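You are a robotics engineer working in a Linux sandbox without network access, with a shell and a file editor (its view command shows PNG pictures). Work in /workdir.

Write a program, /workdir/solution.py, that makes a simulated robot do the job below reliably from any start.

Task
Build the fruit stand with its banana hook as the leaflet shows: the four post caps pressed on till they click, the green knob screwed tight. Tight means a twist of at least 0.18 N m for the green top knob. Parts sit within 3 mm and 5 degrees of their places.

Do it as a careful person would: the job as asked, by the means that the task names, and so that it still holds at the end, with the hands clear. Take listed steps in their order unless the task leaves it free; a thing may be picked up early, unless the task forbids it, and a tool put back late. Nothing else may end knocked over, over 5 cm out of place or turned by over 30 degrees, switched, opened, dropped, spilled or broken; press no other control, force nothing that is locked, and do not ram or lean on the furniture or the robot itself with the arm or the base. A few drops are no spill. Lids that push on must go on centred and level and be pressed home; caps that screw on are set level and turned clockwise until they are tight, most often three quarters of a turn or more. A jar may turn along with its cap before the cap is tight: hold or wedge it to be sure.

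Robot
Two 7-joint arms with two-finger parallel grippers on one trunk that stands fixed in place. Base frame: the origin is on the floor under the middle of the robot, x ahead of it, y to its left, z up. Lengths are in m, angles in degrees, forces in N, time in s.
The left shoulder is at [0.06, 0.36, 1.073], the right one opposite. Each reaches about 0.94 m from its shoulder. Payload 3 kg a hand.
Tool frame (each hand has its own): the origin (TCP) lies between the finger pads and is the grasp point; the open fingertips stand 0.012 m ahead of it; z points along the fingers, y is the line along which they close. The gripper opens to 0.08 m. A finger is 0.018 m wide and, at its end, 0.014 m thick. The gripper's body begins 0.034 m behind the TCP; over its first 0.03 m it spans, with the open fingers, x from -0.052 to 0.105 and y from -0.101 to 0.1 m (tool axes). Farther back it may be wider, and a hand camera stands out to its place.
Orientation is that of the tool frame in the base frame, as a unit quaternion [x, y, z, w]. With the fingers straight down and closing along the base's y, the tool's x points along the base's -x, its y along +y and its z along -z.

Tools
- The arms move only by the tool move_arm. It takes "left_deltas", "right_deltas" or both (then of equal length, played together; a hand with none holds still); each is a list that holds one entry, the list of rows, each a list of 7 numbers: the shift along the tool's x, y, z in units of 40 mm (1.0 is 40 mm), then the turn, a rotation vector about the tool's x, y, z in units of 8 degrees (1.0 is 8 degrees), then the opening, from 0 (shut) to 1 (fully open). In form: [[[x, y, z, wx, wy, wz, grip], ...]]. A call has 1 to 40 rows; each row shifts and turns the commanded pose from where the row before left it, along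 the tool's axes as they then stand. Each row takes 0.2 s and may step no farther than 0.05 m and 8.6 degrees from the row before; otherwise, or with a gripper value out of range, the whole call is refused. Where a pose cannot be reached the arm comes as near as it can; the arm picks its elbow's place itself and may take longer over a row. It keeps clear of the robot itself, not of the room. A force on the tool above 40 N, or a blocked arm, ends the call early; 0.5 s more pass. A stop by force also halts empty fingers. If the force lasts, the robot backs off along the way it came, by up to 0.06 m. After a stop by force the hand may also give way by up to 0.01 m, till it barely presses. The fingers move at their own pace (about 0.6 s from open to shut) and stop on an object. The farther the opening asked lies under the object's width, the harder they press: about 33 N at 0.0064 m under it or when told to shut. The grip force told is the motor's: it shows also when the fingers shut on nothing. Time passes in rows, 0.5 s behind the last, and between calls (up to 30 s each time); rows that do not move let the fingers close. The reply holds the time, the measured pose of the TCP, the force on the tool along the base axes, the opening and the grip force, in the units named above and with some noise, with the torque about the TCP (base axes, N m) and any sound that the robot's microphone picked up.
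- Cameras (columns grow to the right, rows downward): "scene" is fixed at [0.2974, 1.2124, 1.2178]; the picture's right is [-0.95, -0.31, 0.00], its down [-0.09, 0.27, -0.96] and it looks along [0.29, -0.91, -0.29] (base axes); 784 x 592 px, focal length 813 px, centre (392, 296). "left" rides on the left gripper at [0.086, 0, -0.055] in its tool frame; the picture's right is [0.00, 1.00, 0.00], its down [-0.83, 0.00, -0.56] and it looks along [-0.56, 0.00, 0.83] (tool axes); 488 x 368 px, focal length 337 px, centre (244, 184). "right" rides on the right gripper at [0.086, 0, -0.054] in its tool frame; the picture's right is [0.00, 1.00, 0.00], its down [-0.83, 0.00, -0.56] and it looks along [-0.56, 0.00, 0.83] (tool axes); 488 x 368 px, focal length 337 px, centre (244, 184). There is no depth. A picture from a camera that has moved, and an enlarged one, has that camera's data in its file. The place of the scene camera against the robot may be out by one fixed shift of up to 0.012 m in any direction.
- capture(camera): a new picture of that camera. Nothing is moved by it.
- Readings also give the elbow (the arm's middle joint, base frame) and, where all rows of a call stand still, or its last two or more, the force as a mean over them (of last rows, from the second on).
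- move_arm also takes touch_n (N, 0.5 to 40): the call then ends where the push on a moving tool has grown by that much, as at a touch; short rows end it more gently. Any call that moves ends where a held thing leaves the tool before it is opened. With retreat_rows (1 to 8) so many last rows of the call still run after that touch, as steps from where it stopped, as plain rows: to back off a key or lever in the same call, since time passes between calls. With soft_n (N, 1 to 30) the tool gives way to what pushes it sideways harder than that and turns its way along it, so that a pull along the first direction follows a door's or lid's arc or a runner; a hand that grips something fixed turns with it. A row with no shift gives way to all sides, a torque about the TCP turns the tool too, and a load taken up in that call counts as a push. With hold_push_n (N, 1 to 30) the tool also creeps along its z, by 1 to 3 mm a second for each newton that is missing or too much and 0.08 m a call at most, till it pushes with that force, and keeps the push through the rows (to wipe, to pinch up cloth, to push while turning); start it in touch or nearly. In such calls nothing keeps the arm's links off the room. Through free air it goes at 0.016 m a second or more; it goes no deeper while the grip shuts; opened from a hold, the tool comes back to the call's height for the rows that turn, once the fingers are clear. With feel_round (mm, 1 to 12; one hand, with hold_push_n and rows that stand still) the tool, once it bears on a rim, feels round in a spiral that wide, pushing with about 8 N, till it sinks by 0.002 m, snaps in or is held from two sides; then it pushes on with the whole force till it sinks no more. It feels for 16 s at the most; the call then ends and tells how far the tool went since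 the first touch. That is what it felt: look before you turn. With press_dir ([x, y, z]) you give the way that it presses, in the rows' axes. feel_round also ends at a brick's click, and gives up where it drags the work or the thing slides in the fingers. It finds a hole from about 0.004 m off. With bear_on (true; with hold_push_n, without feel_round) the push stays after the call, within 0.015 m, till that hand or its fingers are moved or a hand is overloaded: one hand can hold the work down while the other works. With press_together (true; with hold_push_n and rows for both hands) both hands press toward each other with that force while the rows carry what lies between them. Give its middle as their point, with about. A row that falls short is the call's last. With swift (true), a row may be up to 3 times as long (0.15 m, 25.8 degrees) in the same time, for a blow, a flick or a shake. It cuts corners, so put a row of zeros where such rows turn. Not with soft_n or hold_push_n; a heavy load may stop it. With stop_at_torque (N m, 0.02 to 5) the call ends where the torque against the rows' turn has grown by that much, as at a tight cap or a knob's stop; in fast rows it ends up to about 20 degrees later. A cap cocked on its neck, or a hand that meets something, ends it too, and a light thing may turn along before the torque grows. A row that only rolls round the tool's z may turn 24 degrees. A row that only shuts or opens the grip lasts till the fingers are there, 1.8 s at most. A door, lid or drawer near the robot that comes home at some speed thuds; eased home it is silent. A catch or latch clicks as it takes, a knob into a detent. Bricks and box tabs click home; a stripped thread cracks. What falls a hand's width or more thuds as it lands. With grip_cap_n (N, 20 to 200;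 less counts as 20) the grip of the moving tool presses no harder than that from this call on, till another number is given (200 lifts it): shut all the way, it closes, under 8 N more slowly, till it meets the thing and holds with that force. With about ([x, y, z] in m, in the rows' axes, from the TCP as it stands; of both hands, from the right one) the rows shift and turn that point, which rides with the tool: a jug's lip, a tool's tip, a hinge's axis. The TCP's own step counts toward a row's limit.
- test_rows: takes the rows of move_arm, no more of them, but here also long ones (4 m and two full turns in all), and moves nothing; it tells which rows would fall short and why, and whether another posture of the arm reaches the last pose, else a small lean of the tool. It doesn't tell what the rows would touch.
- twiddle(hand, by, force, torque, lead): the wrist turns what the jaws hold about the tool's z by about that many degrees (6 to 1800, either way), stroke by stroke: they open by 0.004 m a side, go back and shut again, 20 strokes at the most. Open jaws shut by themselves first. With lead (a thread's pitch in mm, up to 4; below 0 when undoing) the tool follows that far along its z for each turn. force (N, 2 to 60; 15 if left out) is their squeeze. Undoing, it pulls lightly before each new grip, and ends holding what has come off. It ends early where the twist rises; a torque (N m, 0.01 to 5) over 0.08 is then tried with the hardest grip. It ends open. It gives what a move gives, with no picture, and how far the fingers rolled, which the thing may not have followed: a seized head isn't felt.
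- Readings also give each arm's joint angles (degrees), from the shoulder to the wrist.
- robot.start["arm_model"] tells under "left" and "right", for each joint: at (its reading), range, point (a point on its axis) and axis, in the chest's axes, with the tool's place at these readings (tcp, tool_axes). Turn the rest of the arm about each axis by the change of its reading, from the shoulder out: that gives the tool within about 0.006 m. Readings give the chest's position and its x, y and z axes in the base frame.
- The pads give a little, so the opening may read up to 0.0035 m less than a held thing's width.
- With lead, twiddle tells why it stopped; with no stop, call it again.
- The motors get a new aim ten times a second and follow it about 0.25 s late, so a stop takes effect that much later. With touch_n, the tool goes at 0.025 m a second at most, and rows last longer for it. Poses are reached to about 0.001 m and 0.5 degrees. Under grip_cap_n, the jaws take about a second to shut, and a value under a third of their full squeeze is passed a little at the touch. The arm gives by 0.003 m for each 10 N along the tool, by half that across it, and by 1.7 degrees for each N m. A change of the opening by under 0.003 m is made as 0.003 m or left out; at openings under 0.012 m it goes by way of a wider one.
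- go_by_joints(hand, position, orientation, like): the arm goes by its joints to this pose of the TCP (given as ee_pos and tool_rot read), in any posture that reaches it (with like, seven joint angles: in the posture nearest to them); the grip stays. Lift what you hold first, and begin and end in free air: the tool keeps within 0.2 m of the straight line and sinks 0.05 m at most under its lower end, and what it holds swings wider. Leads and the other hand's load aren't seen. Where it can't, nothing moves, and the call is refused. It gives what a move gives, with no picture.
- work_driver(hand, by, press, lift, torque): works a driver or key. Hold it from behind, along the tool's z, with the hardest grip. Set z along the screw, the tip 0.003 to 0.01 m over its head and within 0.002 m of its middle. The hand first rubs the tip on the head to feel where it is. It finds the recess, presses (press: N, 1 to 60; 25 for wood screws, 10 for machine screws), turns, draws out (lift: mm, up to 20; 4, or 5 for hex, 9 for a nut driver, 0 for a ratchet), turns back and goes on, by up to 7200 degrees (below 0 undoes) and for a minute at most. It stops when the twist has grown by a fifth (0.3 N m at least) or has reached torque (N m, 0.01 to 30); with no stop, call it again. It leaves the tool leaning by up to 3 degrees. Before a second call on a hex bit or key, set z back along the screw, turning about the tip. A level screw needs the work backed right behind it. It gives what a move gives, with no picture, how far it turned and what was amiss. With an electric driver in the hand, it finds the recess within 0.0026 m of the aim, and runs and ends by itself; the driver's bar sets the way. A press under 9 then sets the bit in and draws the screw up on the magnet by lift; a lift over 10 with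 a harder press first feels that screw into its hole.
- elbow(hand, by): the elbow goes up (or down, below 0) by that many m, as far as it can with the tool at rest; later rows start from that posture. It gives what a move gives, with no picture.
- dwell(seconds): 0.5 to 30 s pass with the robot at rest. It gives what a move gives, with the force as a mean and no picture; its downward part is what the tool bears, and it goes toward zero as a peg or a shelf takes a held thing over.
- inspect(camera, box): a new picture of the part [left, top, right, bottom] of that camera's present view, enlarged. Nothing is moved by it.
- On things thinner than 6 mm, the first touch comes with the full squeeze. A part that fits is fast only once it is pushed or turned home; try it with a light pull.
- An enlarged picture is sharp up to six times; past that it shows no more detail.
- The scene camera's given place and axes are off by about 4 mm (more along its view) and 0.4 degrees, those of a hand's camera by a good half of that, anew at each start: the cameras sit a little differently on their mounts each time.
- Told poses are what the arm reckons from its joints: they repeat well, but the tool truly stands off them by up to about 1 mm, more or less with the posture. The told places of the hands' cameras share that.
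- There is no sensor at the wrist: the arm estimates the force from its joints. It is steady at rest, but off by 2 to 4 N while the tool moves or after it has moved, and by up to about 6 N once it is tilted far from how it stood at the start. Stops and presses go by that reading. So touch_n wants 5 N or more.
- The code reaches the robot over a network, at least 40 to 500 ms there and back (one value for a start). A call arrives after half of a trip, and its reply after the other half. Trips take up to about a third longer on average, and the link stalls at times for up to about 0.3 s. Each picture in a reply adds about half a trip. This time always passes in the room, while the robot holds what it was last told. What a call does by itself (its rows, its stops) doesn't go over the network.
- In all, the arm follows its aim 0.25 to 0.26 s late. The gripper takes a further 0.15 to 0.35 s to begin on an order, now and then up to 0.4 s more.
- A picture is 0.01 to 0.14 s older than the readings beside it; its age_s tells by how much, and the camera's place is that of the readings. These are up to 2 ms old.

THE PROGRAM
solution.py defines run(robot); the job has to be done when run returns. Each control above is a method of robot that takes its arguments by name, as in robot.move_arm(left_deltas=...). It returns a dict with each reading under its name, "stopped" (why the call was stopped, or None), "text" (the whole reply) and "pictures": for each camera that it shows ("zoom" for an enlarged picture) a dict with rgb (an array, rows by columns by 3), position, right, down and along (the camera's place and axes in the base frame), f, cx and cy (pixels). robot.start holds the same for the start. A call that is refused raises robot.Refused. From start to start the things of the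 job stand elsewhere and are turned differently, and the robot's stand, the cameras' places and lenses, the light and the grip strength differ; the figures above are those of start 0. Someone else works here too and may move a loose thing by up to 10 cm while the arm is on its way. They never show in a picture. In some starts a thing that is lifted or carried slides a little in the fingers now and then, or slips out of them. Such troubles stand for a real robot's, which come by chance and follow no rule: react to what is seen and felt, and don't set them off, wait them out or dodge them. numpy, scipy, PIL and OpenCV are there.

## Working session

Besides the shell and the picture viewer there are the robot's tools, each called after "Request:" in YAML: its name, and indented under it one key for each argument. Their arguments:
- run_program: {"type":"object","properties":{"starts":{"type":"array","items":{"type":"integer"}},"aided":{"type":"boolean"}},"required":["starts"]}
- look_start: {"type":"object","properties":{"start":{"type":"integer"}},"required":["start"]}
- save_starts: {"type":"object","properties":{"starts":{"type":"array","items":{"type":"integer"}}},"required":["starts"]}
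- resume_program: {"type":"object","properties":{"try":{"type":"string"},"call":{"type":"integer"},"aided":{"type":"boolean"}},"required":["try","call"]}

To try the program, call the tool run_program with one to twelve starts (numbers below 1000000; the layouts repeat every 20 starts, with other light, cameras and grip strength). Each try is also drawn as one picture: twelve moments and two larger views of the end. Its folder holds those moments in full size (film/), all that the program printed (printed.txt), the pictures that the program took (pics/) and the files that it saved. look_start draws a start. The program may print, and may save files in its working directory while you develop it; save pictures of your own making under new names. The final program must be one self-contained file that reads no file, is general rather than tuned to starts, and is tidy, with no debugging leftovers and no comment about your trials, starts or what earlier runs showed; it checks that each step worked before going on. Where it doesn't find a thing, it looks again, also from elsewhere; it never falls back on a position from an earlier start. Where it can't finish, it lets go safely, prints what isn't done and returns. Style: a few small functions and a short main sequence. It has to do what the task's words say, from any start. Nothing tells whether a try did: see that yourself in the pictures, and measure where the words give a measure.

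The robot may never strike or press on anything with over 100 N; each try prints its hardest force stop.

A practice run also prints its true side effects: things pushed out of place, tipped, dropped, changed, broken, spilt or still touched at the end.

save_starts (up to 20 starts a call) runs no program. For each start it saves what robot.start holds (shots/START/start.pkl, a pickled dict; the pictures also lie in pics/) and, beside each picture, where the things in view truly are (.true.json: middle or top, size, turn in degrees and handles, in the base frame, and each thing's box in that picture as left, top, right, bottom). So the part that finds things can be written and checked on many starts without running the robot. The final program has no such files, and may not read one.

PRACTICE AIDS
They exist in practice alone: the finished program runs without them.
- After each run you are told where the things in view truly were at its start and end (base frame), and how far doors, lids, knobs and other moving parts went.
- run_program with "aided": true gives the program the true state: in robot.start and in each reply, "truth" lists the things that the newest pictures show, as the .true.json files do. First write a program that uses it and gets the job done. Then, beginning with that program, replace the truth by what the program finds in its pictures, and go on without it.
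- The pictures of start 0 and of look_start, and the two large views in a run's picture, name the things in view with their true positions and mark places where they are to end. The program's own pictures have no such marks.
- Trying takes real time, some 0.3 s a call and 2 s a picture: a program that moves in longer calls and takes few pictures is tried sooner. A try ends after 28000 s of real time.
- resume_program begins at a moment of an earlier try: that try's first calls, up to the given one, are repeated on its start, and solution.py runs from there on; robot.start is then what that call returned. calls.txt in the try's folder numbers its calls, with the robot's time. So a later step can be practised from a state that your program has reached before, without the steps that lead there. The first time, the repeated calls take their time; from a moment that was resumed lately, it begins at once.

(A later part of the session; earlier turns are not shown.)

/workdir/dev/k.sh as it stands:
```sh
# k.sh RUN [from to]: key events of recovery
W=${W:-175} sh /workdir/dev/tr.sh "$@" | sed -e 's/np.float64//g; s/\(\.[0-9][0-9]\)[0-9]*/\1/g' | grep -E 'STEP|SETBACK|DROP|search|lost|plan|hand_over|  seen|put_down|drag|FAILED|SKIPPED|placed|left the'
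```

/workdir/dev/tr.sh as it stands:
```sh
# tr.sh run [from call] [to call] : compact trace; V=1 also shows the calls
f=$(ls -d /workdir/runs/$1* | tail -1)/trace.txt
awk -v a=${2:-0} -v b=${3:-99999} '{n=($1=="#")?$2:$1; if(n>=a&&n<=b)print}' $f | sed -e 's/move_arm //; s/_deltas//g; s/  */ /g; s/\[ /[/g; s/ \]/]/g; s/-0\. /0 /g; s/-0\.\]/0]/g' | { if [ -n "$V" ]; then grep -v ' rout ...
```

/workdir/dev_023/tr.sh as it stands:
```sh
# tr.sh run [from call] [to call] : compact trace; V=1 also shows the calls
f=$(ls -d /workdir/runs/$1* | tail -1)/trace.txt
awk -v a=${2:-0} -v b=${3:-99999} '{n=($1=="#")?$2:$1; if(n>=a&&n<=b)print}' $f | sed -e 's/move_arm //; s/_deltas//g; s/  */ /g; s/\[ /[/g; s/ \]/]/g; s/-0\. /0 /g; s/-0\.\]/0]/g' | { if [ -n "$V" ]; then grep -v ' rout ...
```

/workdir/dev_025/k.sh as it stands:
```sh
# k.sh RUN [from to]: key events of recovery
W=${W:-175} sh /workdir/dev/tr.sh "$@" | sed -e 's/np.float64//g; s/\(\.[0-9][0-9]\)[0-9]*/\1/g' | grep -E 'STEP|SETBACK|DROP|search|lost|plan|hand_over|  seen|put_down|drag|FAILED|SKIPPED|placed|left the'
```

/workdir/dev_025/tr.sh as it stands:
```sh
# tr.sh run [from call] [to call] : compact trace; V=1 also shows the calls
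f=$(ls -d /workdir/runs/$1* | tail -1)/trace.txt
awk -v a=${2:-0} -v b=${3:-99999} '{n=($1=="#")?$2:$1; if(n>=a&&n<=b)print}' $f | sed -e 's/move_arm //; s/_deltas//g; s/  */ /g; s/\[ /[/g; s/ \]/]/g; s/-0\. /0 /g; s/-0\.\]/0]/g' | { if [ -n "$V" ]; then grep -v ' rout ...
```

Request:
run_program:
  starts: [140,141,142,143,144,145,146,147,148,149,150,151]

```text
start 140: the program ran to its end; ended at 1306 s after 749 calls; force stops 0; side effects: none; picture: runs/031_start140/film.png
truly, at the start (base frame, m): bamboo base with posts middle [0.701, 0.02, 0.788], turned -87.0 degrees; long dark board middle [0.867, 0.325, 0.765], turned -90.0 degrees; floor slat middle [0.713, 0.325, 0.755], turned -90.0 degrees; long dark board middle [0.829, 0.325, 0.765], turned -90.0 degrees; floor slat middle [0.669, 0.325, 0.755], turned -90.0 degrees; long dark board middle [0.791, 0.325, 0.765], turned -90.0 degrees; floor slat middle [0.625, 0.325, 0.755], turned -90.0 degrees; long dark board middle [0.753, 0.325, 0.765], turned -90.0 degrees; floor slat middle [0.581, 0.325, 0.755], turned -90.0 degrees; end board with hand slot middle [0.876, -0.227, 0.782], turned -89.0 degrees; notched bearer middle [0.714, -0.161, 0.758], turned -89.0 degrees; end board with hand slot middle [0.836, -0.228, 0.782], turned -89.0 degrees; notched bearer middle [0.715, -0.206, 0.758], turned -89.0 degrees; mast middle [0.859, -0.378, 0.873], turned -89.0 degrees; banana hook arm middle [0.714, -0.261, 0.76], turned -89.0 degrees; green top knob middle [0.629, -0.363, 0.761], turned -89.0 degrees
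truly, at the end (base frame, m): bamboo base with posts middle [0.7, 0.019, 0.788], turned -87.0 degrees; long dark board middle [0.593, 0.013, 0.811], turned -87.0 degrees; floor slat middle [0.624, 0.015, 0.775], turned -87.0 degrees; long dark board middle [0.763, 0.02, 0.811], turned -87.0 degrees; floor slat middle [0.66, 0.017, 0.775], turned -87.0 degrees; long dark board middle [0.593, 0.012, 0.777], turned -87.0 degrees; floor slat middle [0.696, 0.018, 0.775], turned -87.0 degrees; long dark board middle [0.763, 0.021, 0.777], turned -87.0 degrees; floor slat middle [0.731, 0.019, 0.775], turned -87.0 degrees; end board with hand slot middle [0.684, -0.094, 0.794], turned -178.0 degrees; notched bearer middle [0.681, -0.042, 0.764], turned -87.0 degrees; end board with hand slot middle [0.673, 0.129, 0.794], turned -177.0 degrees; notched bearer middle [0.674, 0.078, 0.764], turned -87.0 degrees; mast middle [0.803, 0.024, 0.886], turned 2.0 degrees; banana hook arm middle [0.74, 0.022, 0.992], turned -89.0 degrees; green top knob middle [0.802, 0.024, 1.013], turned -173.0 degrees
Setback: the long board does not go in.
Setback: the long board does not go in.
The fruit stand is built.

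start 141: the program ran to its end; ended at 1761 s after 819 calls; force stops 0; side effects: none; picture: runs/031_start141/film.png
truly, at the start (base frame, m): bamboo base with posts middle [0.718, 0.021, 0.788], turned -90.0 degrees; long dark board middle [0.864, 0.307, 0.765], turned -92.0 degrees; floor slat middle [0.71, 0.313, 0.755], turned -92.0 degrees; long dark board middle [0.826, 0.309, 0.765], turned -92.0 degrees; floor slat middle [0.666, 0.314, 0.755], turned -92.0 degrees; long dark board middle [0.788, 0.31, 0.765], turned -92.0 degrees; floor slat middle [0.622, 0.316, 0.755], turned -92.0 degrees; long dark board middle [0.75, 0.311, 0.765], turned -92.0 degrees; floor slat middle [0.578, 0.318, 0.755], turned -92.0 degrees; end board with hand slot middle [0.862, -0.231, 0.782], turned -88.0 degrees; notched bearer middle [0.701, -0.165, 0.758], turned -88.0 degrees; end board with hand slot middle [0.822, -0.232, 0.782], turned -88.0 degrees; notched bearer middle [0.702, -0.21, 0.758], turned -88.0 degrees; mast middle [0.847, -0.381, 0.873], turned -88.0 degrees; banana hook arm middle [0.701, -0.265, 0.76], turned -88.0 degrees; green top knob middle [0.616, -0.368, 0.761], turned -88.0 degrees
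truly, at the end (base frame, m): bamboo base with posts middle [0.717, 0.021, 0.788], turned -90.0 degrees; long dark board middle [0.609, 0.02, 0.811], turned -90.0 degrees; floor slat middle [0.641, 0.02, 0.775], turned -90.0 degrees; long dark board middle [0.78, 0.021, 0.811], turned -90.0 degrees; floor slat middle [0.677, 0.02, 0.775], turned -90.0 degrees; long dark board middle [0.609, 0.02, 0.777], turned -90.0 degrees; floor slat middle [0.713, 0.021, 0.775], turned -90.0 degrees; long dark board middle [0.779, 0.02, 0.777], turned -90.0 degrees; floor slat middle [0.749, 0.02, 0.775], turned -90.0 degrees; end board with hand slot middle [0.695, -0.091, 0.794], turned -180.0 degrees; notched bearer middle [0.695, -0.039, 0.764], turned -90.0 degrees; end board with hand slot middle [0.693, 0.133, 0.794], turned -180.0 degrees; notched bearer middle [0.694, 0.081, 0.764], turned -90.0 degrees; mast middle [0.819, 0.022, 0.886], turned 0.0 degrees; banana hook arm middle [0.757, 0.022, 0.992], turned -90.0 degrees; green top knob middle [0.819, 0.022, 1.013], turned -172.0 degrees
Setback: the slat is not where it was.
Setback: the long board is not in the left hand.
Setback: the long board is not in the left hand.
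Setback: the left arm stopped on its way: stopped in row 7 (left hand): the held thing left the tool.
The fruit stand is built.

start 142: the program ran to its end; ended at 1210 s after 622 calls; force stops 0; side effects: none; picture: runs/031_start142/film.png
truly, at the start (base frame, m): bamboo base with posts middle [0.767, 0.017, 0.788], turned -88.0 degrees; long dark board middle [0.867, 0.325, 0.765], turned -90.0 degrees; floor slat middle [0.713, 0.325, 0.755], turned -90.0 degrees; long dark board middle [0.829, 0.325, 0.765], turned -90.0 degrees; floor slat middle [0.669, 0.325, 0.755], turned -90.0 degrees; long dark board middle [0.791, 0.325, 0.765], turned -90.0 degrees; floor slat middle [0.625, 0.325, 0.755], turned -90.0 degrees; long dark board middle [0.753, 0.325, 0.765], turned -90.0 degrees; floor slat middle [0.581, 0.325, 0.755], turned -90.0 degrees; end board with hand slot middle [0.865, -0.235, 0.782], turned -90.0 degrees; notched bearer middle [0.705, -0.165, 0.758], turned -90.0 degrees; end board with hand slot middle [0.825, -0.235, 0.782], turned -90.0 degrees; notched bearer middle [0.705, -0.21, 0.758], turned -90.0 degrees; mast middle [0.845, -0.385, 0.873], turned -90.0 degrees; banana hook arm middle [0.703, -0.265, 0.76], turned -90.0 degrees; green top knob middle [0.615, -0.365, 0.761], turned -90.0 degrees
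truly, at the end (base frame, m): bamboo base with posts middle [0.766, 0.017, 0.788], turned -89.0 degrees; long dark board middle [0.658, 0.013, 0.811], turned -89.0 degrees; floor slat middle [0.689, 0.015, 0.775], turned -89.0 degrees; long dark board middle [0.828, 0.017, 0.811], turned -89.0 degrees; floor slat middle [0.725, 0.016, 0.775], turned -89.0 degrees; long dark board middle [0.658, 0.014, 0.777], turned -89.0 degrees; floor slat middle [0.761, 0.016, 0.775], turned -89.0 degrees; long dark board middle [0.828, 0.017, 0.777], turned -89.0 degrees; floor slat middle [0.796, 0.017, 0.775], turned -89.0 degrees; end board with hand slot middle [0.744, -0.096, 0.794], turned -179.0 degrees; notched bearer middle [0.744, -0.044, 0.764], turned -89.0 degrees; end board with hand slot middle [0.741, 0.128, 0.794], turned -179.0 degrees; notched bearer middle [0.742, 0.076, 0.764], turned -89.0 degrees; mast middle [0.868, 0.019, 0.885], turned 1.0 degrees; banana hook arm middle [0.806, 0.019, 0.992], turned -90.0 degrees; green top knob middle [0.868, 0.019, 1.013], turned -171.0 degrees
The fruit stand is built.

start 143: the program ran to its end; ended at 1199 s after 674 calls; force stops 0; side effects: none; picture: runs/031_start143/film.png
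truly, at the start (base frame, m): bamboo base with posts middle [0.75, 0.01, 0.788], turned -93.0 degrees; long dark board middle [0.867, 0.325, 0.765], turned -90.0 degrees; floor slat middle [0.713, 0.325, 0.755], turned -90.0 degrees; long dark board middle [0.829, 0.325, 0.765], turned -90.0 degrees; floor slat middle [0.669, 0.325, 0.755], turned -90.0 degrees; long dark board middle [0.791, 0.325, 0.765], turned -90.0 degrees; floor slat middle [0.625, 0.325, 0.755], turned -90.0 degrees; long dark board middle [0.753, 0.325, 0.765], turned -90.0 degrees; floor slat middle [0.581, 0.325, 0.755], turned -90.0 degrees; end board with hand slot middle [0.865, -0.235, 0.782], turned -90.0 degrees; notched bearer middle [0.705, -0.165, 0.758], turned -90.0 degrees; end board with hand slot middle [0.825, -0.235, 0.782], turned -90.0 degrees; notched bearer middle [0.705, -0.21, 0.758], turned -90.0 degrees; mast middle [0.845, -0.385, 0.873], turned -90.0 degrees; banana hook arm middle [0.703, -0.265, 0.76], turned -90.0 degrees; green top knob middle [0.615, -0.365, 0.761], turned -90.0 degrees
truly, at the end (base frame, m): bamboo base with posts middle [0.749, 0.012, 0.788], turned -93.0 degrees; long dark board middle [0.641, 0.017, 0.811], turned -93.0 degrees; floor slat middle [0.672, 0.015, 0.775], turned -92.0 degrees; long dark board middle [0.811, 0.008, 0.811], turned -93.0 degrees; floor slat middle [0.708, 0.014, 0.775], turned -92.0 degrees; long dark board middle [0.642, 0.017, 0.777], turned -93.0 degrees; floor slat middle [0.744, 0.012, 0.775], turned -92.0 degrees; long dark board middle [0.811, 0.008, 0.777], turned -93.0 degrees; floor slat middle [0.78, 0.009, 0.775], turned -92.0 degrees; end board with hand slot middle [0.721, -0.098, 0.794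], turned 177.0 degrees; notched bearer middle [0.723, -0.047, 0.764], turned -93.0 degrees; end board with hand slot middle [0.732, 0.125, 0.794], turned 177.0 degrees; notched bearer middle [0.728, 0.073, 0.764], turned -93.0 degrees; mast middle [0.851, 0.007, 0.886], turned -3.0 degrees; banana hook arm middle [0.789, 0.012, 0.992], turned -94.0 degrees; green top knob middle [0.851, 0.007, 1.013], turned 174.0 degrees
Setback: the cap is not where it was.
The fruit stand is built.

start 144: the program ran to its end; ended at 1325 s after 663 calls; force stops 0; side effects: none; picture: runs/031_start144/film.png
truly, at the start (base frame, m): bamboo base with posts middle [0.716, 0.017, 0.788], turned -90.0 degrees; long dark board middle [0.865, 0.313, 0.765], turned -89.0 degrees; floor slat middle [0.711, 0.311, 0.755], turned -89.0 degrees; long dark board middle [0.827, 0.313, 0.765], turned -89.0 degrees; floor slat middle [0.667, 0.31, 0.755], turned -89.0 degrees; long dark board middle [0.789, 0.312, 0.765], turned -89.0 degrees; floor slat middle [0.623, 0.309, 0.755], turned -89.0 degrees; long dark board middle [0.751, 0.311, 0.765], turned -89.0 degrees; floor slat middle [0.579, 0.309, 0.755], turned -89.0 degrees; end board with hand slot middle [0.864, -0.235, 0.782], turned -86.0 degrees; notched bearer middle [0.7, -0.176, 0.758], turned -86.0 degrees; end board with hand slot middle [0.824, -0.237, 0.782], turned -86.0 degrees; notched bearer middle [0.703, -0.221, 0.758], turned -86.0 degrees; mast middle [0.854, -0.386, 0.873], turned -86.0 degrees; banana hook arm middle [0.704, -0.276, 0.76], turned -86.0 degrees; green top knob middle [0.623, -0.382, 0.761], turned -86.0 degrees
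truly, at the end (base frame, m): bamboo base with posts middle [0.714, 0.017, 0.788], turned -90.0 degrees; long dark board middle [0.607, 0.016, 0.811], turned -90.0 degrees; floor slat middle [0.638, 0.017, 0.775], turned -90.0 degrees; long dark board middle [0.777, 0.017, 0.811], turned -90.0 degrees; floor slat middle [0.674, 0.017, 0.775], turned -90.0 degrees; long dark board middle [0.607, 0.016, 0.777], turned -90.0 degrees; floor slat middle [0.71, 0.017, 0.775], turned -90.0 degrees; long dark board middle [0.777, 0.016, 0.777], turned -90.0 degrees; floor slat middle [0.746, 0.017, 0.775], turned -90.0 degrees; end board with hand slot middle [0.693, -0.095, 0.794], turned -180.0 degrees; notched bearer middle [0.692, -0.043, 0.764], turned -90.0 degrees; end board with hand slot middle [0.691, 0.13, 0.794], turned -180.0 degrees; notched bearer middle [0.692, 0.077, 0.764], turned -90.0 degrees; mast middle [0.817, 0.018, 0.886], turned 0.0 degrees; banana hook arm middle [0.754, 0.018, 0.992], turned -91.0 degrees; green top knob middle [0.816, 0.018, 1.013], turned -173.0 degrees
Setback: the end board is not where it was.
The fruit stand is built.

start 145: the program ran to its end; ended at 1206 s after 670 calls; force stops 0; side effects: none; picture: runs/031_start145/film.png
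truly, at the start (base frame, m): bamboo base with posts middle [0.745, 0.034, 0.788], turned -90.0 degrees; long dark board middle [0.867, 0.325, 0.765], turned -90.0 degrees; floor slat middle [0.713, 0.325, 0.755], turned -90.0 degrees; long dark board middle [0.829, 0.325, 0.765], turned -90.0 degrees; floor slat middle [0.669, 0.325, 0.755], turned -90.0 degrees; long dark board middle [0.791, 0.325, 0.765], turned -90.0 degrees; floor slat middle [0.625, 0.325, 0.755], turned -90.0 degrees; long dark board middle [0.753, 0.325, 0.765], turned -90.0 degrees; floor slat middle [0.581, 0.325, 0.755], turned -90.0 degrees; end board with hand slot middle [0.861, -0.231, 0.782], turned -89.0 degrees; notched bearer middle [0.699, -0.164, 0.758], turned -89.0 degrees; end board with hand slot middle [0.821, -0.231, 0.782], turned -89.0 degrees; notched bearer middle [0.7, -0.209, 0.758], turned -89.0 degrees; mast middle [0.844, -0.381, 0.873], turned -89.0 degrees; banana hook arm middle [0.699, -0.264, 0.76], turned -89.0 degrees; green top knob middle [0.613, -0.366, 0.761], turned -89.0 degrees
truly, at the end (base frame, m): bamboo base with posts middle [0.743, 0.033, 0.788], turned -90.0 degrees; long dark board middle [0.636, 0.032, 0.811], turned -90.0 degrees; floor slat middle [0.667, 0.032, 0.775], turned -90.0 degrees; long dark board middle [0.805, 0.032, 0.811], turned -90.0 degrees; floor slat middle [0.703, 0.033, 0.775], turned -90.0 degrees; long dark board middle [0.635, 0.032, 0.777], turned -90.0 degrees; floor slat middle [0.739, 0.032, 0.775], turned -90.0 degrees; long dark board middle [0.805, 0.031, 0.777], turned -90.0 degrees; floor slat middle [0.775, 0.032, 0.775], turned -90.0 degrees; end board with hand slot middle [0.721, -0.079,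 0.794], turned 180.0 degrees; notched bearer middle [0.72, -0.028, 0.764], turned -90.0 degrees; end board with hand slot middle [0.721, 0.144, 0.794], turned 180.0 degrees; notched bearer middle [0.721, 0.092, 0.764], turned -90.0 degrees; mast middle [0.845, 0.033, 0.886], turned 0.0 degrees; banana hook arm middle [0.783, 0.033, 0.992], turned -90.0 degrees; green top knob middle [0.845, 0.033, 1.013], turned -175.0 degrees
Setback: the slat is not in the left hand.
The fruit stand is built.

start 146: the program ran to its end; ended at 1258 s after 665 calls; force stops 0; side effects: none; picture: runs/031_start146/film.png
truly, at the start (base frame, m): bamboo base with posts middle [0.723, 0.008, 0.788], turned -91.0 degrees; long dark board middle [0.864, 0.315, 0.765], turned -88.0 degrees; floor slat middle [0.71, 0.311, 0.755], turned -88.0 degrees; long dark board middle [0.826, 0.314, 0.765], turned -88.0 degrees; floor slat middle [0.666, 0.309, 0.755], turned -88.0 degrees; long dark board middle [0.788, 0.313, 0.765], turned -88.0 degrees; floor slat middle [0.622, 0.308, 0.755], turned -88.0 degrees; long dark board middle [0.75, 0.312, 0.765], turned -88.0 degrees; floor slat middle [0.578, 0.307, 0.755], turned -88.0 degrees; end board with hand slot middle [0.877, -0.237, 0.782], turned -87.0 degrees; notched bearer middle [0.714, -0.175, 0.758], turned -87.0 degrees; end board with hand slot middle [0.837, -0.239, 0.782], turned -87.0 degrees; notched bearer middle [0.716, -0.22, 0.758], turned -87.0 degrees; mast middle [0.865, -0.388, 0.873], turned -87.0 degrees; banana hook arm middle [0.717, -0.275, 0.76], turned -87.0 degrees; green top knob middle [0.634, -0.38, 0.761], turned -87.0 degrees
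truly, at the end (base frame, m): bamboo base with posts middle [0.722, 0.008, 0.788], turned -91.0 degrees; long dark board middle [0.615, 0.009, 0.811], turned -91.0 degrees; floor slat middle [0.646, 0.009, 0.775], turned -91.0 degrees; long dark board middle [0.785, 0.006, 0.811], turned -91.0 degrees; floor slat middle [0.681, 0.009, 0.775], turned -91.0 degrees; long dark board middle [0.615, 0.009, 0.777], turned -91.0 degrees; floor slat middle [0.717, 0.008, 0.775], turned -91.0 degrees; long dark board middle [0.784, 0.006, 0.777], turned -91.0 degrees; floor slat middle [0.753, 0.007, 0.775], turned -92.0 degrees; end board with hand slot middle [0.698, -0.103, 0.794], turned 179.0 degrees; notched bearer middle [0.698, -0.051, 0.764], turned -91.0 degrees; end board with hand slot middle [0.702, 0.121, 0.794], turned 179.0 degrees; notched bearer middle [0.701, 0.068, 0.764], turned -91.0 degrees; mast middle [0.825, 0.007, 0.886], turned -1.0 degrees; banana hook arm middle [0.762, 0.009, 0.992], turned -92.0 degrees; green top knob middle [0.824, 0.007, 1.013], turned -176.0 degrees
Setback: the knob is not in the right hand.
The fruit stand is built.

start 147: the program ran to its end; ended at 1554 s after 773 calls; force stops 0; side effects: none; picture: runs/031_start147/film.png
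truly, at the start (base frame, m): bamboo base with posts middle [0.735, 0.02, 0.788], turned -90.0 degrees; long dark board middle [0.867, 0.309, 0.765], turned -92.0 degrees; floor slat middle [0.713, 0.315, 0.755], turned -92.0 degrees; long dark board middle [0.829, 0.311, 0.765], turned -92.0 degrees; floor slat middle [0.669, 0.317, 0.755], turned -92.0 degrees; long dark board middle [0.791, 0.312, 0.765], turned -92.0 degrees; floor slat middle [0.625, 0.319, 0.755], turned -92.0 degrees; long dark board middle [0.753, 0.314, 0.765], turned -92.0 degrees; floor slat middle [0.581, 0.321, 0.755], turned -92.0 degrees; end board with hand slot middle [0.86, -0.231, 0.782], turned -91.0 degrees; notched bearer middle [0.701, -0.16, 0.758], turned -91.0 degrees; end board with hand slot middle [0.82, -0.231, 0.782], turned -91.0 degrees; notched bearer middle [0.7, -0.205, 0.758], turned -91.0 degrees; mast middle [0.838, -0.381, 0.873], turned -91.0 degrees; banana hook arm middle [0.698, -0.26, 0.76], turned -91.0 degrees; green top knob middle [0.609, -0.358, 0.761], turned -91.0 degrees
truly, at the end (base frame, m): bamboo base with posts middle [0.734, 0.018, 0.788], turned -90.0 degrees; long dark board middle [0.626, 0.019, 0.811], turned -91.0 degrees; floor slat middle [0.694, 0.019, 0.775], turned -91.0 degrees; long dark board middle [0.796, 0.017, 0.811], turned -90.0 degrees; floor slat middle [0.658, 0.018, 0.775], turned -91.0 degrees; long dark board middle [0.626, 0.018, 0.777], turned -90.0 degrees; floor slat middle [0.729, 0.018, 0.775], turned -90.0 degrees; long dark board middle [0.796, 0.017, 0.777], turned -90.0 degrees; floor slat middle [0.766, 0.018, 0.775], turned -91.0 degrees; end board with hand slot middle [0.711, -0.094, 0.794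], turned 180.0 degrees; notched bearer middle [0.711, -0.042, 0.764], turned -90.0 degrees; end board with hand slot middle [0.712, 0.131, 0.794], turned 179.0 degrees; notched bearer middle [0.712, 0.079, 0.764], turned -91.0 degrees; mast middle [0.836, 0.018, 0.886], turned -91.0 degrees; banana hook arm middle [0.774, 0.02, 0.992], turned -92.0 degrees; green top knob middle [0.836, 0.018, 1.013], turned -179.0 degrees
Setback: the left arm stopped on its way: stopped in row 6 (left hand): the held thing left the tool.
Setback: the slat is not in the left hand.
Setback: the end board is not in the right hand.
The fruit stand is built.

start 148: the program ran to its end; ended at 1245 s after 622 calls; force stops 1, the hardest at 40 N; side effects: none; picture: runs/031_start148/film.png
truly, at the start (base frame, m): bamboo base with posts middle [0.749, 0.034, 0.788], turned -90.0 degrees; long dark board middle [0.867, 0.325, 0.765], turned -90.0 degrees; floor slat middle [0.713, 0.325, 0.755], turned -90.0 degrees; long dark board middle [0.829, 0.325, 0.765], turned -90.0 degrees; floor slat middle [0.669, 0.325, 0.755], turned -90.0 degrees; long dark board middle [0.791, 0.325, 0.765], turned -90.0 degrees; floor slat middle [0.625, 0.325, 0.755], turned -90.0 degrees; long dark board middle [0.753, 0.325, 0.765], turned -90.0 degrees; floor slat middle [0.581, 0.325, 0.755], turned -90.0 degrees; end board with hand slot middle [0.87, -0.233, 0.782], turned -92.0 degrees; notched bearer middle [0.712, -0.158, 0.758], turned -92.0 degrees; end board with hand slot middle [0.83, -0.232, 0.782], turned -92.0 degrees; notched bearer middle [0.711, -0.203, 0.758], turned -92.0 degrees; mast middle [0.845, -0.382, 0.873], turned -92.0 degrees; banana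 hook arm middle [0.707, -0.258, 0.76], turned -92.0 degrees; green top knob middle [0.616, -0.355, 0.761], turned -92.0 degrees
truly, at the end (base frame, m): bamboo base with posts middle [0.749, 0.035, 0.788], turned -90.0 degrees; long dark board middle [0.642, 0.035, 0.811], turned -90.0 degrees; floor slat middle [0.673, 0.035, 0.775], turned -90.0 degrees; long dark board middle [0.811, 0.033, 0.811], turned -90.0 degrees; floor slat middle [0.708, 0.035, 0.775], turned -90.0 degrees; long dark board middle [0.641, 0.034, 0.777], turned -90.0 degrees; floor slat middle [0.745, 0.035, 0.775], turned -90.0 degrees; long dark board middle [0.812, 0.034, 0.777], turned -90.0 degrees; floor slat middle [0.78, 0.035, 0.775], turned -90.0 degrees; end board with hand slot middle [0.726, -0.077, 0.794], turned 180.0 degrees; notched bearer middle [0.726, -0.025, 0.764], turned -90.0 degrees; end board with hand slot middle [0.727, 0.147, 0.794], turned 180.0 degrees; notched bearer middle [0.727, 0.095, 0.764], turned -90.0 degrees; mast middle [0.851, 0.035, 0.886], turned -1.0 degrees; banana hook arm middle [0.789, 0.036, 0.992], turned -91.0 degrees; green top knob middle [0.851, 0.035, 1.013], turned -179.0 degrees
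The fruit stand is built.

start 149: the program ran to its end; ended at 1324 s after 669 calls; force stops 0; side effects: none; picture: runs/031_start149/film.png
truly, at the start (base frame, m): bamboo base with posts middle [0.787, 0.013, 0.788], turned -89.0 degrees; long dark board middle [0.867, 0.325, 0.765], turned -90.0 degrees; floor slat middle [0.713, 0.325, 0.755], turned -90.0 degrees; long dark board middle [0.829, 0.325, 0.765], turned -90.0 degrees; floor slat middle [0.669, 0.325, 0.755], turned -90.0 degrees; long dark board middle [0.791, 0.325, 0.765], turned -90.0 degrees; floor slat middle [0.625, 0.325, 0.755], turned -90.0 degrees; long dark board middle [0.753, 0.325, 0.765], turned -90.0 degrees; floor slat middle [0.581, 0.325, 0.755], turned -90.0 degrees; end board with hand slot middle [0.865, -0.235, 0.782], turned -90.0 degrees; notched bearer middle [0.705, -0.165, 0.758], turned -90.0 degrees; end board with hand slot middle [0.825, -0.235, 0.782], turned -90.0 degrees; notched bearer middle [0.705, -0.21, 0.758], turned -90.0 degrees; mast middle [0.845, -0.385, 0.873], turned -90.0 degrees; banana hook arm middle [0.703, -0.265, 0.76], turned -90.0 degrees; green top knob middle [0.615, -0.365, 0.761], turned -90.0 degrees
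truly, at the end (base frame, m): bamboo base with posts middle [0.786, 0.013, 0.788], turned -88.0 degrees; long dark board middle [0.678, 0.009, 0.811], turned -88.0 degrees; floor slat middle [0.709, 0.01, 0.775], turned -89.0 degrees; long dark board middle [0.848, 0.013, 0.811], turned -88.0 degrees; floor slat middle [0.745, 0.012, 0.775], turned -89.0 degrees; long dark board middle [0.678, 0.009, 0.777], turned -88.0 degrees; floor slat middle [0.781, 0.013, 0.775], turned -89.0 degrees; long dark board middle [0.848, 0.013, 0.777], turned -88.0 degrees; floor slat middle [0.817, 0.013, 0.775], turned -89.0 degrees; end board with hand slot middle [0.766, -0.099, 0.794], turned -178.0 degrees; notched bearer middle [0.764, -0.048, 0.764], turned -88.0 degrees; end board with hand slot middle [0.76, 0.125, 0.794], turned -179.0 degrees; notched bearer middle [0.762, 0.072, 0.764], turned -89.0 degrees; mast middle [0.888, 0.016, 0.885], turned 2.0 degrees; banana hook arm middle [0.826, 0.015, 0.992], turned -89.0 degrees; green top knob middle [0.888, 0.016, 1.013], turned -176.0 degrees
Setback: the long board is not in the left hand.
The fruit stand is built.

start 150: the program ran to its end; ended at 1094 s after 630 calls; force stops 0; side effects: none; picture: runs/031_start150/film.png
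truly, at the start (base frame, m): bamboo base with posts middle [0.76, 0.023, 0.788], turned -87.0 degrees; long dark board middle [0.867, 0.325, 0.765], turned -90.0 degrees; floor slat middle [0.713, 0.325, 0.755], turned -90.0 degrees; long dark board middle [0.829, 0.325, 0.765], turned -90.0 degrees; floor slat middle [0.669, 0.325, 0.755], turned -90.0 degrees; long dark board middle [0.791, 0.325, 0.765], turned -90.0 degrees; floor slat middle [0.625, 0.325, 0.755], turned -90.0 degrees; long dark board middle [0.753, 0.325, 0.765], turned -90.0 degrees; floor slat middle [0.581, 0.325, 0.755], turned -90.0 degrees; end board with hand slot middle [0.859, -0.227, 0.782], turned -89.0 degrees; notched bearer middle [0.698, -0.158, 0.758], turned -89.0 degrees; end board with hand slot middle [0.819, -0.227, 0.782], turned -89.0 degrees; notched bearer middle [0.699, -0.203, 0.758], turned -89.0 degrees; mast middle [0.841, -0.377, 0.873], turned -89.0 degrees; banana hook arm middle [0.697, -0.258, 0.76], turned -89.0 degrees; green top knob middle [0.61, -0.359, 0.761], turned -89.0 degrees
truly, at the end (base frame, m): bamboo base with posts middle [0.759, 0.023, 0.788], turned -88.0 degrees; long dark board middle [0.652, 0.019, 0.811], turned -88.0 degrees; floor slat middle [0.683, 0.02, 0.775], turned -88.0 degrees; long dark board middle [0.821, 0.024, 0.811], turned -88.0 degrees; floor slat middle [0.719, 0.021, 0.775], turned -88.0 degrees; long dark board middle [0.651, 0.018, 0.777], turned -88.0 degrees; floor slat middle [0.755, 0.023, 0.775], turned -88.0 degrees; long dark board middle [0.821, 0.025, 0.777], turned -88.0 degrees; floor slat middle [0.791, 0.024, 0.775], turned -88.0 degrees; end board with hand slot middle [0.742, -0.09, 0.794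], turned -178.0 degrees; notched bearer middle [0.738, -0.038, 0.764], turned -88.0 degrees; end board with hand slot middle [0.732, 0.134, 0.794], turned -178.0 degrees; notched bearer middle [0.734, 0.082, 0.764], turned -88.0 degrees; mast middle [0.861, 0.028, 0.886], turned -88.0 degrees; banana hook arm middle [0.798, 0.026, 0.992], turned -89.0 degrees; green top knob middle [0.86, 0.028, 1.013], turned -178.0 degrees
The fruit stand is built.

start 151: the program ran to its end; ended at 1204 s after 671 calls; force stops 0; side effects: none; picture: runs/031_start151/film.png
truly, at the start (base frame, m): bamboo base with posts middle [0.762, 0.013, 0.788], turned -88.0 degrees; long dark board middle [0.867, 0.325, 0.765], turned -90.0 degrees; floor slat middle [0.713, 0.325, 0.755], turned -90.0 degrees; long dark board middle [0.829, 0.325, 0.765], turned -90.0 degrees; floor slat middle [0.669, 0.325, 0.755], turned -90.0 degrees; long dark board middle [0.791, 0.325, 0.765], turned -90.0 degrees; floor slat middle [0.625, 0.325, 0.755], turned -90.0 degrees; long dark board middle [0.753, 0.325, 0.765], turned -90.0 degrees; floor slat middle [0.581, 0.325, 0.755], turned -90.0 degrees; end board with hand slot middle [0.866, -0.241, 0.782], turned -93.0 degrees; notched bearer middle [0.709, -0.164, 0.758], turned -93.0 degrees; end board with hand slot middle [0.826, -0.239, 0.782], turned -93.0 degrees; notched bearer middle [0.707, -0.209, 0.758], turned -93.0 degrees; mast middle [0.839, -0.39, 0.873], turned -93.0 degrees; banana hook arm middle [0.702, -0.264, 0.76], turned -93.0 degrees; green top knob middle [0.61, -0.36, 0.761], turned -93.0 degrees
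truly, at the end (base frame, m): bamboo base with posts middle [0.76, 0.013, 0.788], turned -88.0 degrees; long dark board middle [0.653, 0.008, 0.811], turned -88.0 degrees; floor slat middle [0.684, 0.01, 0.775], turned -88.0 degrees; long dark board middle [0.823, 0.014, 0.811], turned -88.0 degrees; floor slat middle [0.72, 0.012, 0.775], turned -88.0 degrees; long dark board middle [0.652, 0.009, 0.777], turned -88.0 degrees; floor slat middle [0.756, 0.013, 0.775], turned -88.0 degrees; long dark board middle [0.823, 0.014, 0.777], turned -88.0 degrees; floor slat middle [0.792, 0.014, 0.775], turned -88.0 degrees; end board with hand slot middle [0.74, -0.1, 0.794], turned -178.0 degrees; notched bearer middle [0.74, -0.048, 0.764], turned -88.0 degrees; end board with hand slot middle [0.734, 0.124, 0.794], turned -178.0 degrees; notched bearer middle [0.736, 0.073, 0.764], turned -88.0 degrees; mast middle [0.862, 0.017, 0.886], turned -88.0 degrees; banana hook arm middle [0.8, 0.016, 0.992], turned -90.0 degrees; green top knob middle [0.862, 0.017, 1.013], turned -174.0 degrees
Setback: the slat is not in the left hand.
The fruit stand is built.
```

```bash
cd /workdir; sh dev/tr.sh 031_start148 | grep -B5 -A6 -m1 "40 N" | cut -c1-260; echo; sh dev/k.sh 031_start140 | grep -B3 -A3 SETBACK; for s in 140 141 142 143 144 145 146 147 148 149 150 151; do sh dev/tr.sh 031_start$s | grep see_lean | sed -e 's/np.float64//g' | tr '\n' ' '; echo; done
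```

```text
# 99 placed bearer [0.28 0.38 -0.06] [-0.12 -0.06 0.1]
# 99 === STEP 5 wall 132
# 107 see_stand [679.63 15.59 740.] 0.31 [-0.34 0.8 0.] 0.84
# 111 see_stand [679.71 15.5 740.] 0.31 [0.08 -0.09 0.] 0.8
115 left {'left': 11, 'right': 11, 'touch_n': 25} [0.5391, 0.1132, 0.8149] F [-3.8, 0.3, 0.4] w 0.0261 E [0.2524, 0.2872, 1.3272] J [17.0, 24.5, 9.4, 129.0, -8.7, 27.0, -56.5] stopped in row 11 (right
116 left {'left': 1, 'right': 1} [0.5401, 0.1137, 0.8148] F [0.0, 0.5, 0.0] w 0.0502 E [0.2524, 0.2872, 1.3272] J [17.0, 24.6, 9.4, 128.9, -8.7, 27.1, -56.5] stops so far: 1, the hardest at 40 N
117 left {'left': 5} [0.5399, 0.1136, 0.855] F [0.0, -0.9, 0.5] w 0.0502 E [0.229, 0.2961, 1.3451] J [15.8, 19.1, 10.9, 129.5, -6.9, 31.8, -57.8] stops so far: 1, the hardest at 40 N
118 left {'left': 3} [0.5396, 0.1134, 0.9257] F [-1.7, -0.5, 0.3] w 0.0799 E [0.1881, 0.3081, 1.3691] J [14.5, 10.5, 12.7, 128.9, -3.6, 40.8, -60.1] stops so far: 1, the hardest at 40 N
119 right {'right': 5} [0.5401, -0.1107, 0.8554] F [0.2, 0.5, 0.4] w 0.0502 E [0.2242, -0.2849, 1.3448] J [22.5, 19.0, 4.8, 129.4, -2.8, 31.7, -60.8] stops so far: 1, the hardest at 40 N
120 right {'right': 3} [0.54, -0.1108, 0.9256] F [1.2, -0.4, 0.9] w 0.0799 E [0.186, -0.301, 1.369] J [21.7, 10.6, 5.7, 128.6, -1.5, 40.8, -61.8] stops so far: 1, the hardest at 40 N
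# 122 see_stand [624.64 1.61 740.] 0.24 [-0.01 0.17 0] 0.95
# 122 === STEP 6 slat wall 159

# 311 placed long board [0.92 -0.17 0.08] [-0.17 0.2 0.03]
# 311 === STEP 13 long board wall 369
# 313 plan long board left [791.83 324.89 748.] hold [37. 0 31.] [0.14 0 -0.99] cant 0.0 head -90.0 cost 29.4
# 356 SETBACK the long board does not go in
# 405 SETBACK the long board does not go in
# 418 put_down long board left [680. 304. 748.] [0. 1. 0.] [0. 0. 1.] 0.3
# 426 plan long board left [680. 304. 748.] hold [37. 0 26.88] [0.26 0 -0.97] cant 0.0 head -90.0 cost 26.2
# 464 placed long board [-0.89 -0.18 0.3] [0.03 0.08 0.06]
# 726 see_lean [6.95 0.27 0] [(0.95), (0.47), (0.81)] 0.81 # 745 see_lean [1.73 -0.52 0] [(0.95), (0.46), (0.77)] 0.8 
# 796 see_lean [7.07 -0.14 0] [(0.93), (0.43), (0.75)] 0.79 # 815 see_lean [1.73 -0.49 0] [(0.9), (0.48), (0.76)] 0.82 
# 599 see_lean [6.78 0.39 0] [(0.91), (0.48), (0.8)] 0.79 # 618 see_lean [1.13 -0.42 0] [(0.98), (0.44), (0.8)] 0.78 
# 651 see_lean [6.44 -0.75 0] [(0.92), (0.43), (0.76)] 0.77 # 670 see_lean [1.39 -0.43 0] [(0.92), (0.46), (0.78)] 0.77 
# 640 see_lean [7.02 0.06 0] [(0.95), (0.42), (0.81)] 0.82 # 659 see_lean [1.49 0.51 0] [(0.96), (0.45), (0.76)] 0.81 
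# 647 see_lean [6.79 -0.46 0] [(0.98), (0.45), (0.77)] 0.82 # 666 see_lean [1.72 -0.27 0] [(0.96), (0.47), (0.82)] 0.82 
# 642 see_lean [6.49 0.08 0] [(0.95), (0.43), (0.72)] 0.77 # 661 see_lean [1.09 -0.59 0] [(0.96), (0.42), (0.76)] 0.75 
# 750 see_lean [6.79 -0.11 0] [(0.94), (0.45), (0.77)] 0.8 # 769 see_lean [0.99 -0.48 0] [(0.97), (0.43), (0.79)] 0.79 
# 599 see_lean [6.65 0.3 0] [(0.98), (0.44), (0.75)] 0.81 # 618 see_lean [1.37 -0.16 0] [(0.97), (0.48), (0.83)] 0.82 
# 646 see_lean [6.88 0.2 0] [(0.93), (0.42), (0.78)] 0.71 # 665 see_lean [1.15 -0.18 0] [(0.87), (0.46), (0.83)] 0.65 
# 607 see_lean [7.07 0.04 0] [(0.98), (0.44), (0.74)] 0.71 # 626 see_lean [2.56 -0.5 0] [(0.97), (0.47), (0.77)] 0.74 
# 648 see_lean [7. 0.23 0] [(0.97), (0.45), (0.77)] 0.8 # 667 see_lean [1.34 0.03 0] [(0.97), (0.48), (0.77)] 0.78 
```

```bash
cd /workdir; W=210 V=1 sh dev/tr.sh 031_start140 313 466 | grep -v " route\| lag \| low " | sed -e 's/np.float64//g; s/\(\.[0-9][0-9]\)[0-9]*/\1/g; s/ E \[.*J \[[^]]*\]//' | cut -c1-190 | head -120
```

```text
313 right {'right': 2} [0.59, -0.30, 1.05] F [0.0, 2.2, 0.3] w 0.07 
# 313 plan long board left [791.83 324.89 748.] hold [37. 0 31.] [0.14 0 -0.99] cant 0.0 head -90.0 cost 29.4
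314 left {'left': 12} [0.79, 0.35, 0.88] F [-0.5, -0.7, 3.1] w 0.08 
315 left {'left': 2} [0.79, 0.35, 0.87] F [-1.0, -1.0, 1.2] w 0.08 
# 316 look_over long board [-1.49 0.62 0.] [0 0. -0.09] 0.76
317 left {'left': 6, 'touch_n': 10} [0.79, 0.35, 0.81] F [-1.0, 1.9, 2.4] w 0.08 
# 318 look_over long board [0.1 0.14 0.] [0 0 0.05] 0.96
319 left {'left': 1} [0.79, 0.35, 0.81] F [-0.9, 1.9, 2.4] w 0.02 
320 left {'left': 10, 'touch_n': 10} [0.79, 0.36, 0.77] F [0.3, 0.3, 4.2] w 0.02 
321 left {'left': 1} [0.79, 0.36, 0.77] F [0.0, 0.4, 4.2] w 0.00 
322 left {'left': 7} [0.79, 0.36, 0.82] F [0.9, 1.2, 2.0] w 0.00 
323 left {'left': 20} [0.53, 0.03, 0.90] F [-1.4, 1.8, 1.9] w 0.00 
324 left {'left': 2} [0.53, 0.03, 0.88] F [-0.8, 1.1, 0.6] w 0.00 
# 326 measure long board part [0.34 -0.1 0.6] [-0.02 -0.1 0.12] base [0.54 0.41 0] [0] share 0.94 cam [0.93 -0.05 0.41]
327 left {'left': 7} [0.53, 0.03, 0.86] F [-0.6, 2.4, 2.3] w 0.00 
# 329 measure long board part [0.18 -0.06 -0.23] [-0.01 0.3 0.06] base [0.08 -0.28 0] [-0.01] share 0.89 cam [1.17 -0.11 0.5]
# 329 lined [-0.02 0.39 72.26] [-0.11 0.34 0.19] aim 0.61
330 left {'left': 8, 'touch_n': 10} [0.53, 0.03, 0.85] F [-2.0, 0.6, 2.4] w 0.00 
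# 332 measure long board part [0.81 0.08 -0.8] [0.02 -0.44 -0.12] base [0.15 0.04 0.] [0.03] share 0.86 cam [0.88 0.14 0.87]
# 332 entered long board ((1.18), (2.71)) None
333 left {'left': 5} [0.53, 0.03, 0.86] F [-0.1, 0.6, 0.6] w 0.00 
334 left {'left': 3} [0.53, 0.03, 0.86] F [-0.4, 2.1, 2.3] w 0.00 
# 336 measure long board part [1.51 0.06 0.2] [0.01 -0.49 -0.1] base [0.06 0.05 0.] [-0.03] share 0.8 cam [0.84 0.06 0.64]
# 336 lined [2.1 0.14 72.86] [-0.08 -0.76 -0.02] aim 1.58
337 left {'left': 2} [0.53, 0.03, 0.86] F [0.4, 0.3, 2.8] w 0.00 
# 339 measure long board part [1.24 0.05 -0.37] [0.01 -0.31 -0.09] base [0.04 0.07 0.] [0.02] share 0.8 cam [0.8 0.11 0.6]
# 339 lined [2.01 -0.05 72.83] [0.17 -0.34 -0.12] aim 1.4
340 left {'left': 2} [0.53, 0.03, 0.86] F [-1.0, -0.6, 1.0] w 0.00 
# 342 measure long board part [0.07 0. -0.34] [0. 0.02 -0.01] base [0.15 0.06 0.] [-0.01] share 0.7 cam [0.91 0.04 0.7]
# 342 lined [0.03 0.03 72.97] [0.01 0.16 -0.13] aim 0.18
343 left {'left': 20, 'touch_n': 10} [0.53, 0.03, 0.85] F [0.0, 2.2, 3.2] w 0.00 stopped in row 20 (left hand): the force on the 
# 345 in_hand [-4.07 -0.36 0.81] [-0.05 0.7 0.29] 0.85 0.92
# 345 measure long board part [-0.56 0.05 2.24] [0. 3.56 -0.08] base [-0.28 -0.14 0.] [0.06] share 0.85 cam [0.85 0.04 0.68]
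# 345 entered long board ((3.34), (10.59)) stopped in row 20 (left hand): the force on the tool changed by as much as was asked; the commanded pose now lies on the 
346 left {'left': 4} [0.53, 0.03, 0.86] F [-0.8, 0.2, 0.1] w 0.00 
347 left {'left': 2} [0.53, 0.03, 0.86] F [2.1, 2.2, 3.9] w 0.00 
# 349 measure long board part [1.42 0.09 -0.37] [0.02 0.24 -0.13] base [0.22 -0.17 0.] [-0.06] share 0.74 cam [0.71 0.11 0.78]
# 349 lined [0.27 0.77 72.6] [-0.12 0.06 -0.29] aim 1.51
350 left {'left': 2} [0.53, 0.02, 0.86] F [0.4, 2.4, 2.5] w 0.00 
# 352 measure long board part [0.19 -0.03 -0.25] [-0.01 0.36 0.04] base [0.01 0.19 0.] [0] share 0.64 cam [0.79 -0.01 0.82]
# 352 lined [-0.59 0.39 72.61] [-0.05 0.34 -0.24] aim 0.15
353 left {'left': 20, 'touch_n': 10} [0.53, 0.02, 0.85] F [-0.7, -0.8, 4.9] w 0.00 
# 355 measure long board part [-2.29 -0.04 3.57] [-0.04 4.65 0.05] base [0.03 -0.5 0] [0.12] share 0.86 cam [1.14 0.07 0.42]
# 355 entered long board ((2.67), (12.00)) None
356 left {'left': 4} [0.53, 0.03, 0.86] F [1.6, 0.3, 1.4] w 0.00 
# 356 SETBACK the long board does not go in
357 left {'left': 19} [0.62, 0.30, 1.06] F [-1.4, 0.6, 1.5] w 0.00 
358 left {'left': 2} [0.62, 0.30, 1.06] F [-1.4, 0.8, 0.8] w 0.00 
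359 right {'right': 30} [0.57, -0.29, 1.06] F [-0.4, 1.7, 0.1] w 0.07 
360 right {'right': 2} [0.57, -0.29, 1.06] F [-0.2, 1.1, -0.1] w 0.07 
362 right {'right': 14} [0.77, -0.40, 1.06] F [-0.6, 1.5, -0.7] w 0.07 
363 right {'right': 2} [0.77, -0.40, 1.06] F [0.2, 0.4, -1.7] w 0.07 
365 right {'right': 12} [0.60, -0.10, 1.06] F [0.6, 2.4, -0.3] w 0.07 
366 right {'right': 2} [0.60, -0.10, 1.06] F [0.7, 2.2, -0.1] w 0.07 
368 right {'right': 14} [0.62, -0.30, 1.06] F [-0.2, 2.4, -0.7] w 0.07 
369 right {'right': 2} [0.62, -0.30, 1.06] F [2.1, 2.0, 0.6] w 0.07 
370 right {'right': 5} [0.59, -0.30, 1.06] F [0.2, 3.0, 0.3] w 0.07 
371 right {'right': 2} [0.59, -0.30, 1.05] F [0.0, 1.3, 0.7] w 0.07 
372 left {'left': 14} [0.53, 0.03, 1.06] F [0.5, 1.6, 3.4] w 0.00 
373 left {'left': 7} [0.53, 0.03, 0.88] F [-1.6, 0.3, 2.2] w 0.00 
# 375 measure long board part [-0.93 -0.02 0.45] [-0.01 0.17 0.02] base [-0.43 -1.58 0] [0.01] share 0.94 cam [1.19 -0.01 0.42]
376 left {'left': 7} [0.53, 0.03, 0.86] F [-1.2, 0.4, 1.8] w 0.00 
# 378 measure long board part [-1.5 -0.02 -0.6] [-0.01 0.37 0.02] base [-0.03 -0.15 0.] [-0.03] share 0.87 cam [0.92 0.02 0.87]
# 378 lined [-0.93 -0.14 72.22] [-0.05 0.54 0.06] aim 1.32
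379 left {'left': 2} [0.53, 0.03, 0.86] F [0.9, 0.7, 1.7] w 0.00 
# 381 measure long board part [0.93 -0.01 -0.01] [0 -0.08 0.02] base [0.16 -0.32 0.] [0.] share 0.87 cam [0.9 -0.02 0.74]
# 381 lined [1.19 0.43 72.44] [0.12 -0.19 0.02] aim 1.27
382 left {'left': 2} [0.53, 0.03, 0.86] F [1.4, 1.5, 2.0] w 0.00 
# 384 measure long board part [-1.35 -0.07 0.27] [-0.03 0.21 0.09] base [-0.11 0.16 0.] [-0.02] share 0.98 cam [0.95 -0.01 0.77]
# 384 lined [-1.25 -0.15 72.9] [0.09 0.18 0.13] aim 1.54
385 left {'left': 2} [0.53, 0.03, 0.86] F [0.5, 2.4, 2.1] w 0.00 
# 387 measure long board part [1.09 0. -0.47] [0. -0.1 0] base [0.09 -0.06 0.] [-0.03] share 0.87 cam [0.75 0.01 0.81]
# 387 lined [1.52 0.19 72.07] [-0.22 -0.56 0.11] aim 1.21
388 left {'left': 8, 'touch_n': 10} [0.53, 0.03, 0.85] F [-0.4, 7.5, 3.6] w 0.00 
# 390 measure long board part [-2.01 0.06 2.48] [0.02 4.02 -0.1] base [0.06 0.01 0.] [0.07] share 0.95 cam [0.79 -0.03 1.]
# 390 entered long board ((2.77), (10.81)) None
391 left {'left': 4} [0.53, 0.03, 0.86] F [1.1, 3.4, 1.1] w 0.00 
392 left {'left': 2} [0.53, 0.03, 0.86] F [0.9, 0.7, 3.1] w 0.00 
# 394 measure long board part [-0.05 0.06 0.23] [0.03 -0.27 -0.08] base [-0.12 0.22 0] [0.04] share 0.96 cam [0.82 0.09 0.62]
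# 394 lined [-0.3 0.34 73.11] [-0.02 -0.27 -0.15] aim 0.46
395 left {'left': 20, 'touch_n': 10} [0.53, 0.03, 0.85] F [-2.1, 3.5, 6.4] w 0.00 
# 397 measure long board part [-0.24 0.09 0.38] [0.03 1.89 -0.12] base [-0.15 -0.16 0] [0.01] share 0.95 cam [0.79 0.04 0.58]
# 397 entered long board ((2.85), (4.42)) None
398 left {'left': 5} [0.53, 0.03, 0.86] F [-0.3, 1.9, 2.8] w 0.00 
399 left {'left': 3} [0.53, 0.03, 0.86] F [-0.2, 1.2, 1.5] w 0.00 
# 401 measure long board part [0.31 -0.03 0.23] [-0.02 -0.41 0.05] base [0.37 -0.09 0] [-0.08] share 0.87 cam [0.78 0. 0.7]
# 401 lined [0.18 0.35 73.17] [-0.31 -0.35 0.2] aim 0.66
402 left {'left': 20, 'touch_n': 10} [0.53, 0.03, 0.85] F [-0.9, 4.2, 4.7] w 0.00 
# 404 measure long board part [-1.08 -0.14 0.68] [-0.08 2.02 0.16] base [-0.38 0.09 0.] [-0.01] share 0.92 cam [0.74 -0.01 0.87]
# 404 entered long board ((3.28), (5.57)) None
405 left {'left': 5} [0.53, 0.03, 0.86] F [-0.5, -0.7, 0.8] w 0.00 
# 405 SETBACK the long board does not go in
406 left {'left': 19} [0.63, 0.30, 1.06] F [-2.5, -0.2, 2.6] w 0.00 
407 left {'left': 2} [0.62, 0.30, 1.06] F [-3.4, -0.9, 2.7] w 0.00 
408 right {'right': 30} [0.57, -0.29, 1.06] F [0.5, 0.7, -0.3] w 0.07 
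409 right {'right': 2} [0.57, -0.29, 1.06] F [0.6, 0.5, 0.6] w 0.07 
411 right {'right': 14} [0.77, -0.40, 1.06] F [-2.2, 1.6, 0.4] w 0.07 
412 right {'right': 2} [0.77, -0.40, 1.06] F [-0.7, 1.4, -1.5] w 0.07 
414 right {'right': 12} [0.60, -0.11, 1.06] F [-0.6, 0.2, -0.1] w 0.07 
415 right {'right': 2} [0.60, -0.11, 1.06] F [0.8, -0.6, 2.1] w 0.07 
417 right {'right': 13} [0.62, -0.30, 1.06] F [0.4, 2.0, -1.4] w 0.07 
418 right {'right': 2} [0.62, -0.30, 1.06] F [-1.2, 0.9, -0.8] w 0.07 
# 418 put_down long board left [680. 304. 748.] [0. 1. 0.] [0. 0. 1.] 0.3
419 left {'left': 14} [0.67, 0.33, 1.06] F [0.0, 0.5, 0.9] w 0.00 
420 left {'left': 9} [0.67, 0.33, 0.80] F [-0.5, 0.3, 1.7] w 0.00 
421 left {'left': 10, 'touch_n': 6} [0.67, 0.33, 0.77] F [-0.5, 2.3, 4.3] w 0.00 
422 left {'left': 1} [0.68, 0.33, 0.77] F [0.1, 0.1, 2.2] w 0.02 
423 left {'left': 6} [0.67, 0.32, 0.80] F [-0.4, 0.8, 2.0] w 0.02 
424 left {'left': 3} [0.68, 0.32, 0.87] F [-1.5, -0.6, 1.9] w 0.07 
425 right {'right': 5} [0.59, -0.30, 1.06] F [0.4, 0.3, 1.2] w 0.07 
426 right {'right': 2} [0.59, -0.30, 1.05] F [0.1, 0.7, 1.2] w 0.07 
# 426 plan long board left [680. 304. 748.] hold [37. 0 26.88] [0.26 0 -0.97] cant 0.0 head -90.0 cost 26.2
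427 left {'left': 4} [0.67, 0.33, 0.87] F [-1.2, 1.2, 3.7] w 0.07 
428 left {'left': 2} [0.67, 0.33, 0.87] F [-0.1, 1.1, 2.1] w 0.07 
# 429 look_over long board [-5.26 -0.8 0.] [0 0 0.36] 0.97
430 left {'left': 6, 'touch_n': 10} [0.68, 0.32, 0.81] F [-1.3, 1.6, 1.4] w 0.07 
# 431 look_over long board [-0.27 0.04 0.] [0 0 0.01] 0.95
432 left {'left': 1} [0.68, 0.32, 0.81] F [-1.2, 1.6, 1.4] w 0.02 
433 left {'left': 9, 'touch_n': 10} [0.68, 0.33, 0.77] F [-0.3, 0.2, 2.7] w 0.02 
434 left {'left': 1} [0.68, 0.33, 0.77] F [-1.6, 2.2, 2.3] w 0.00 
```

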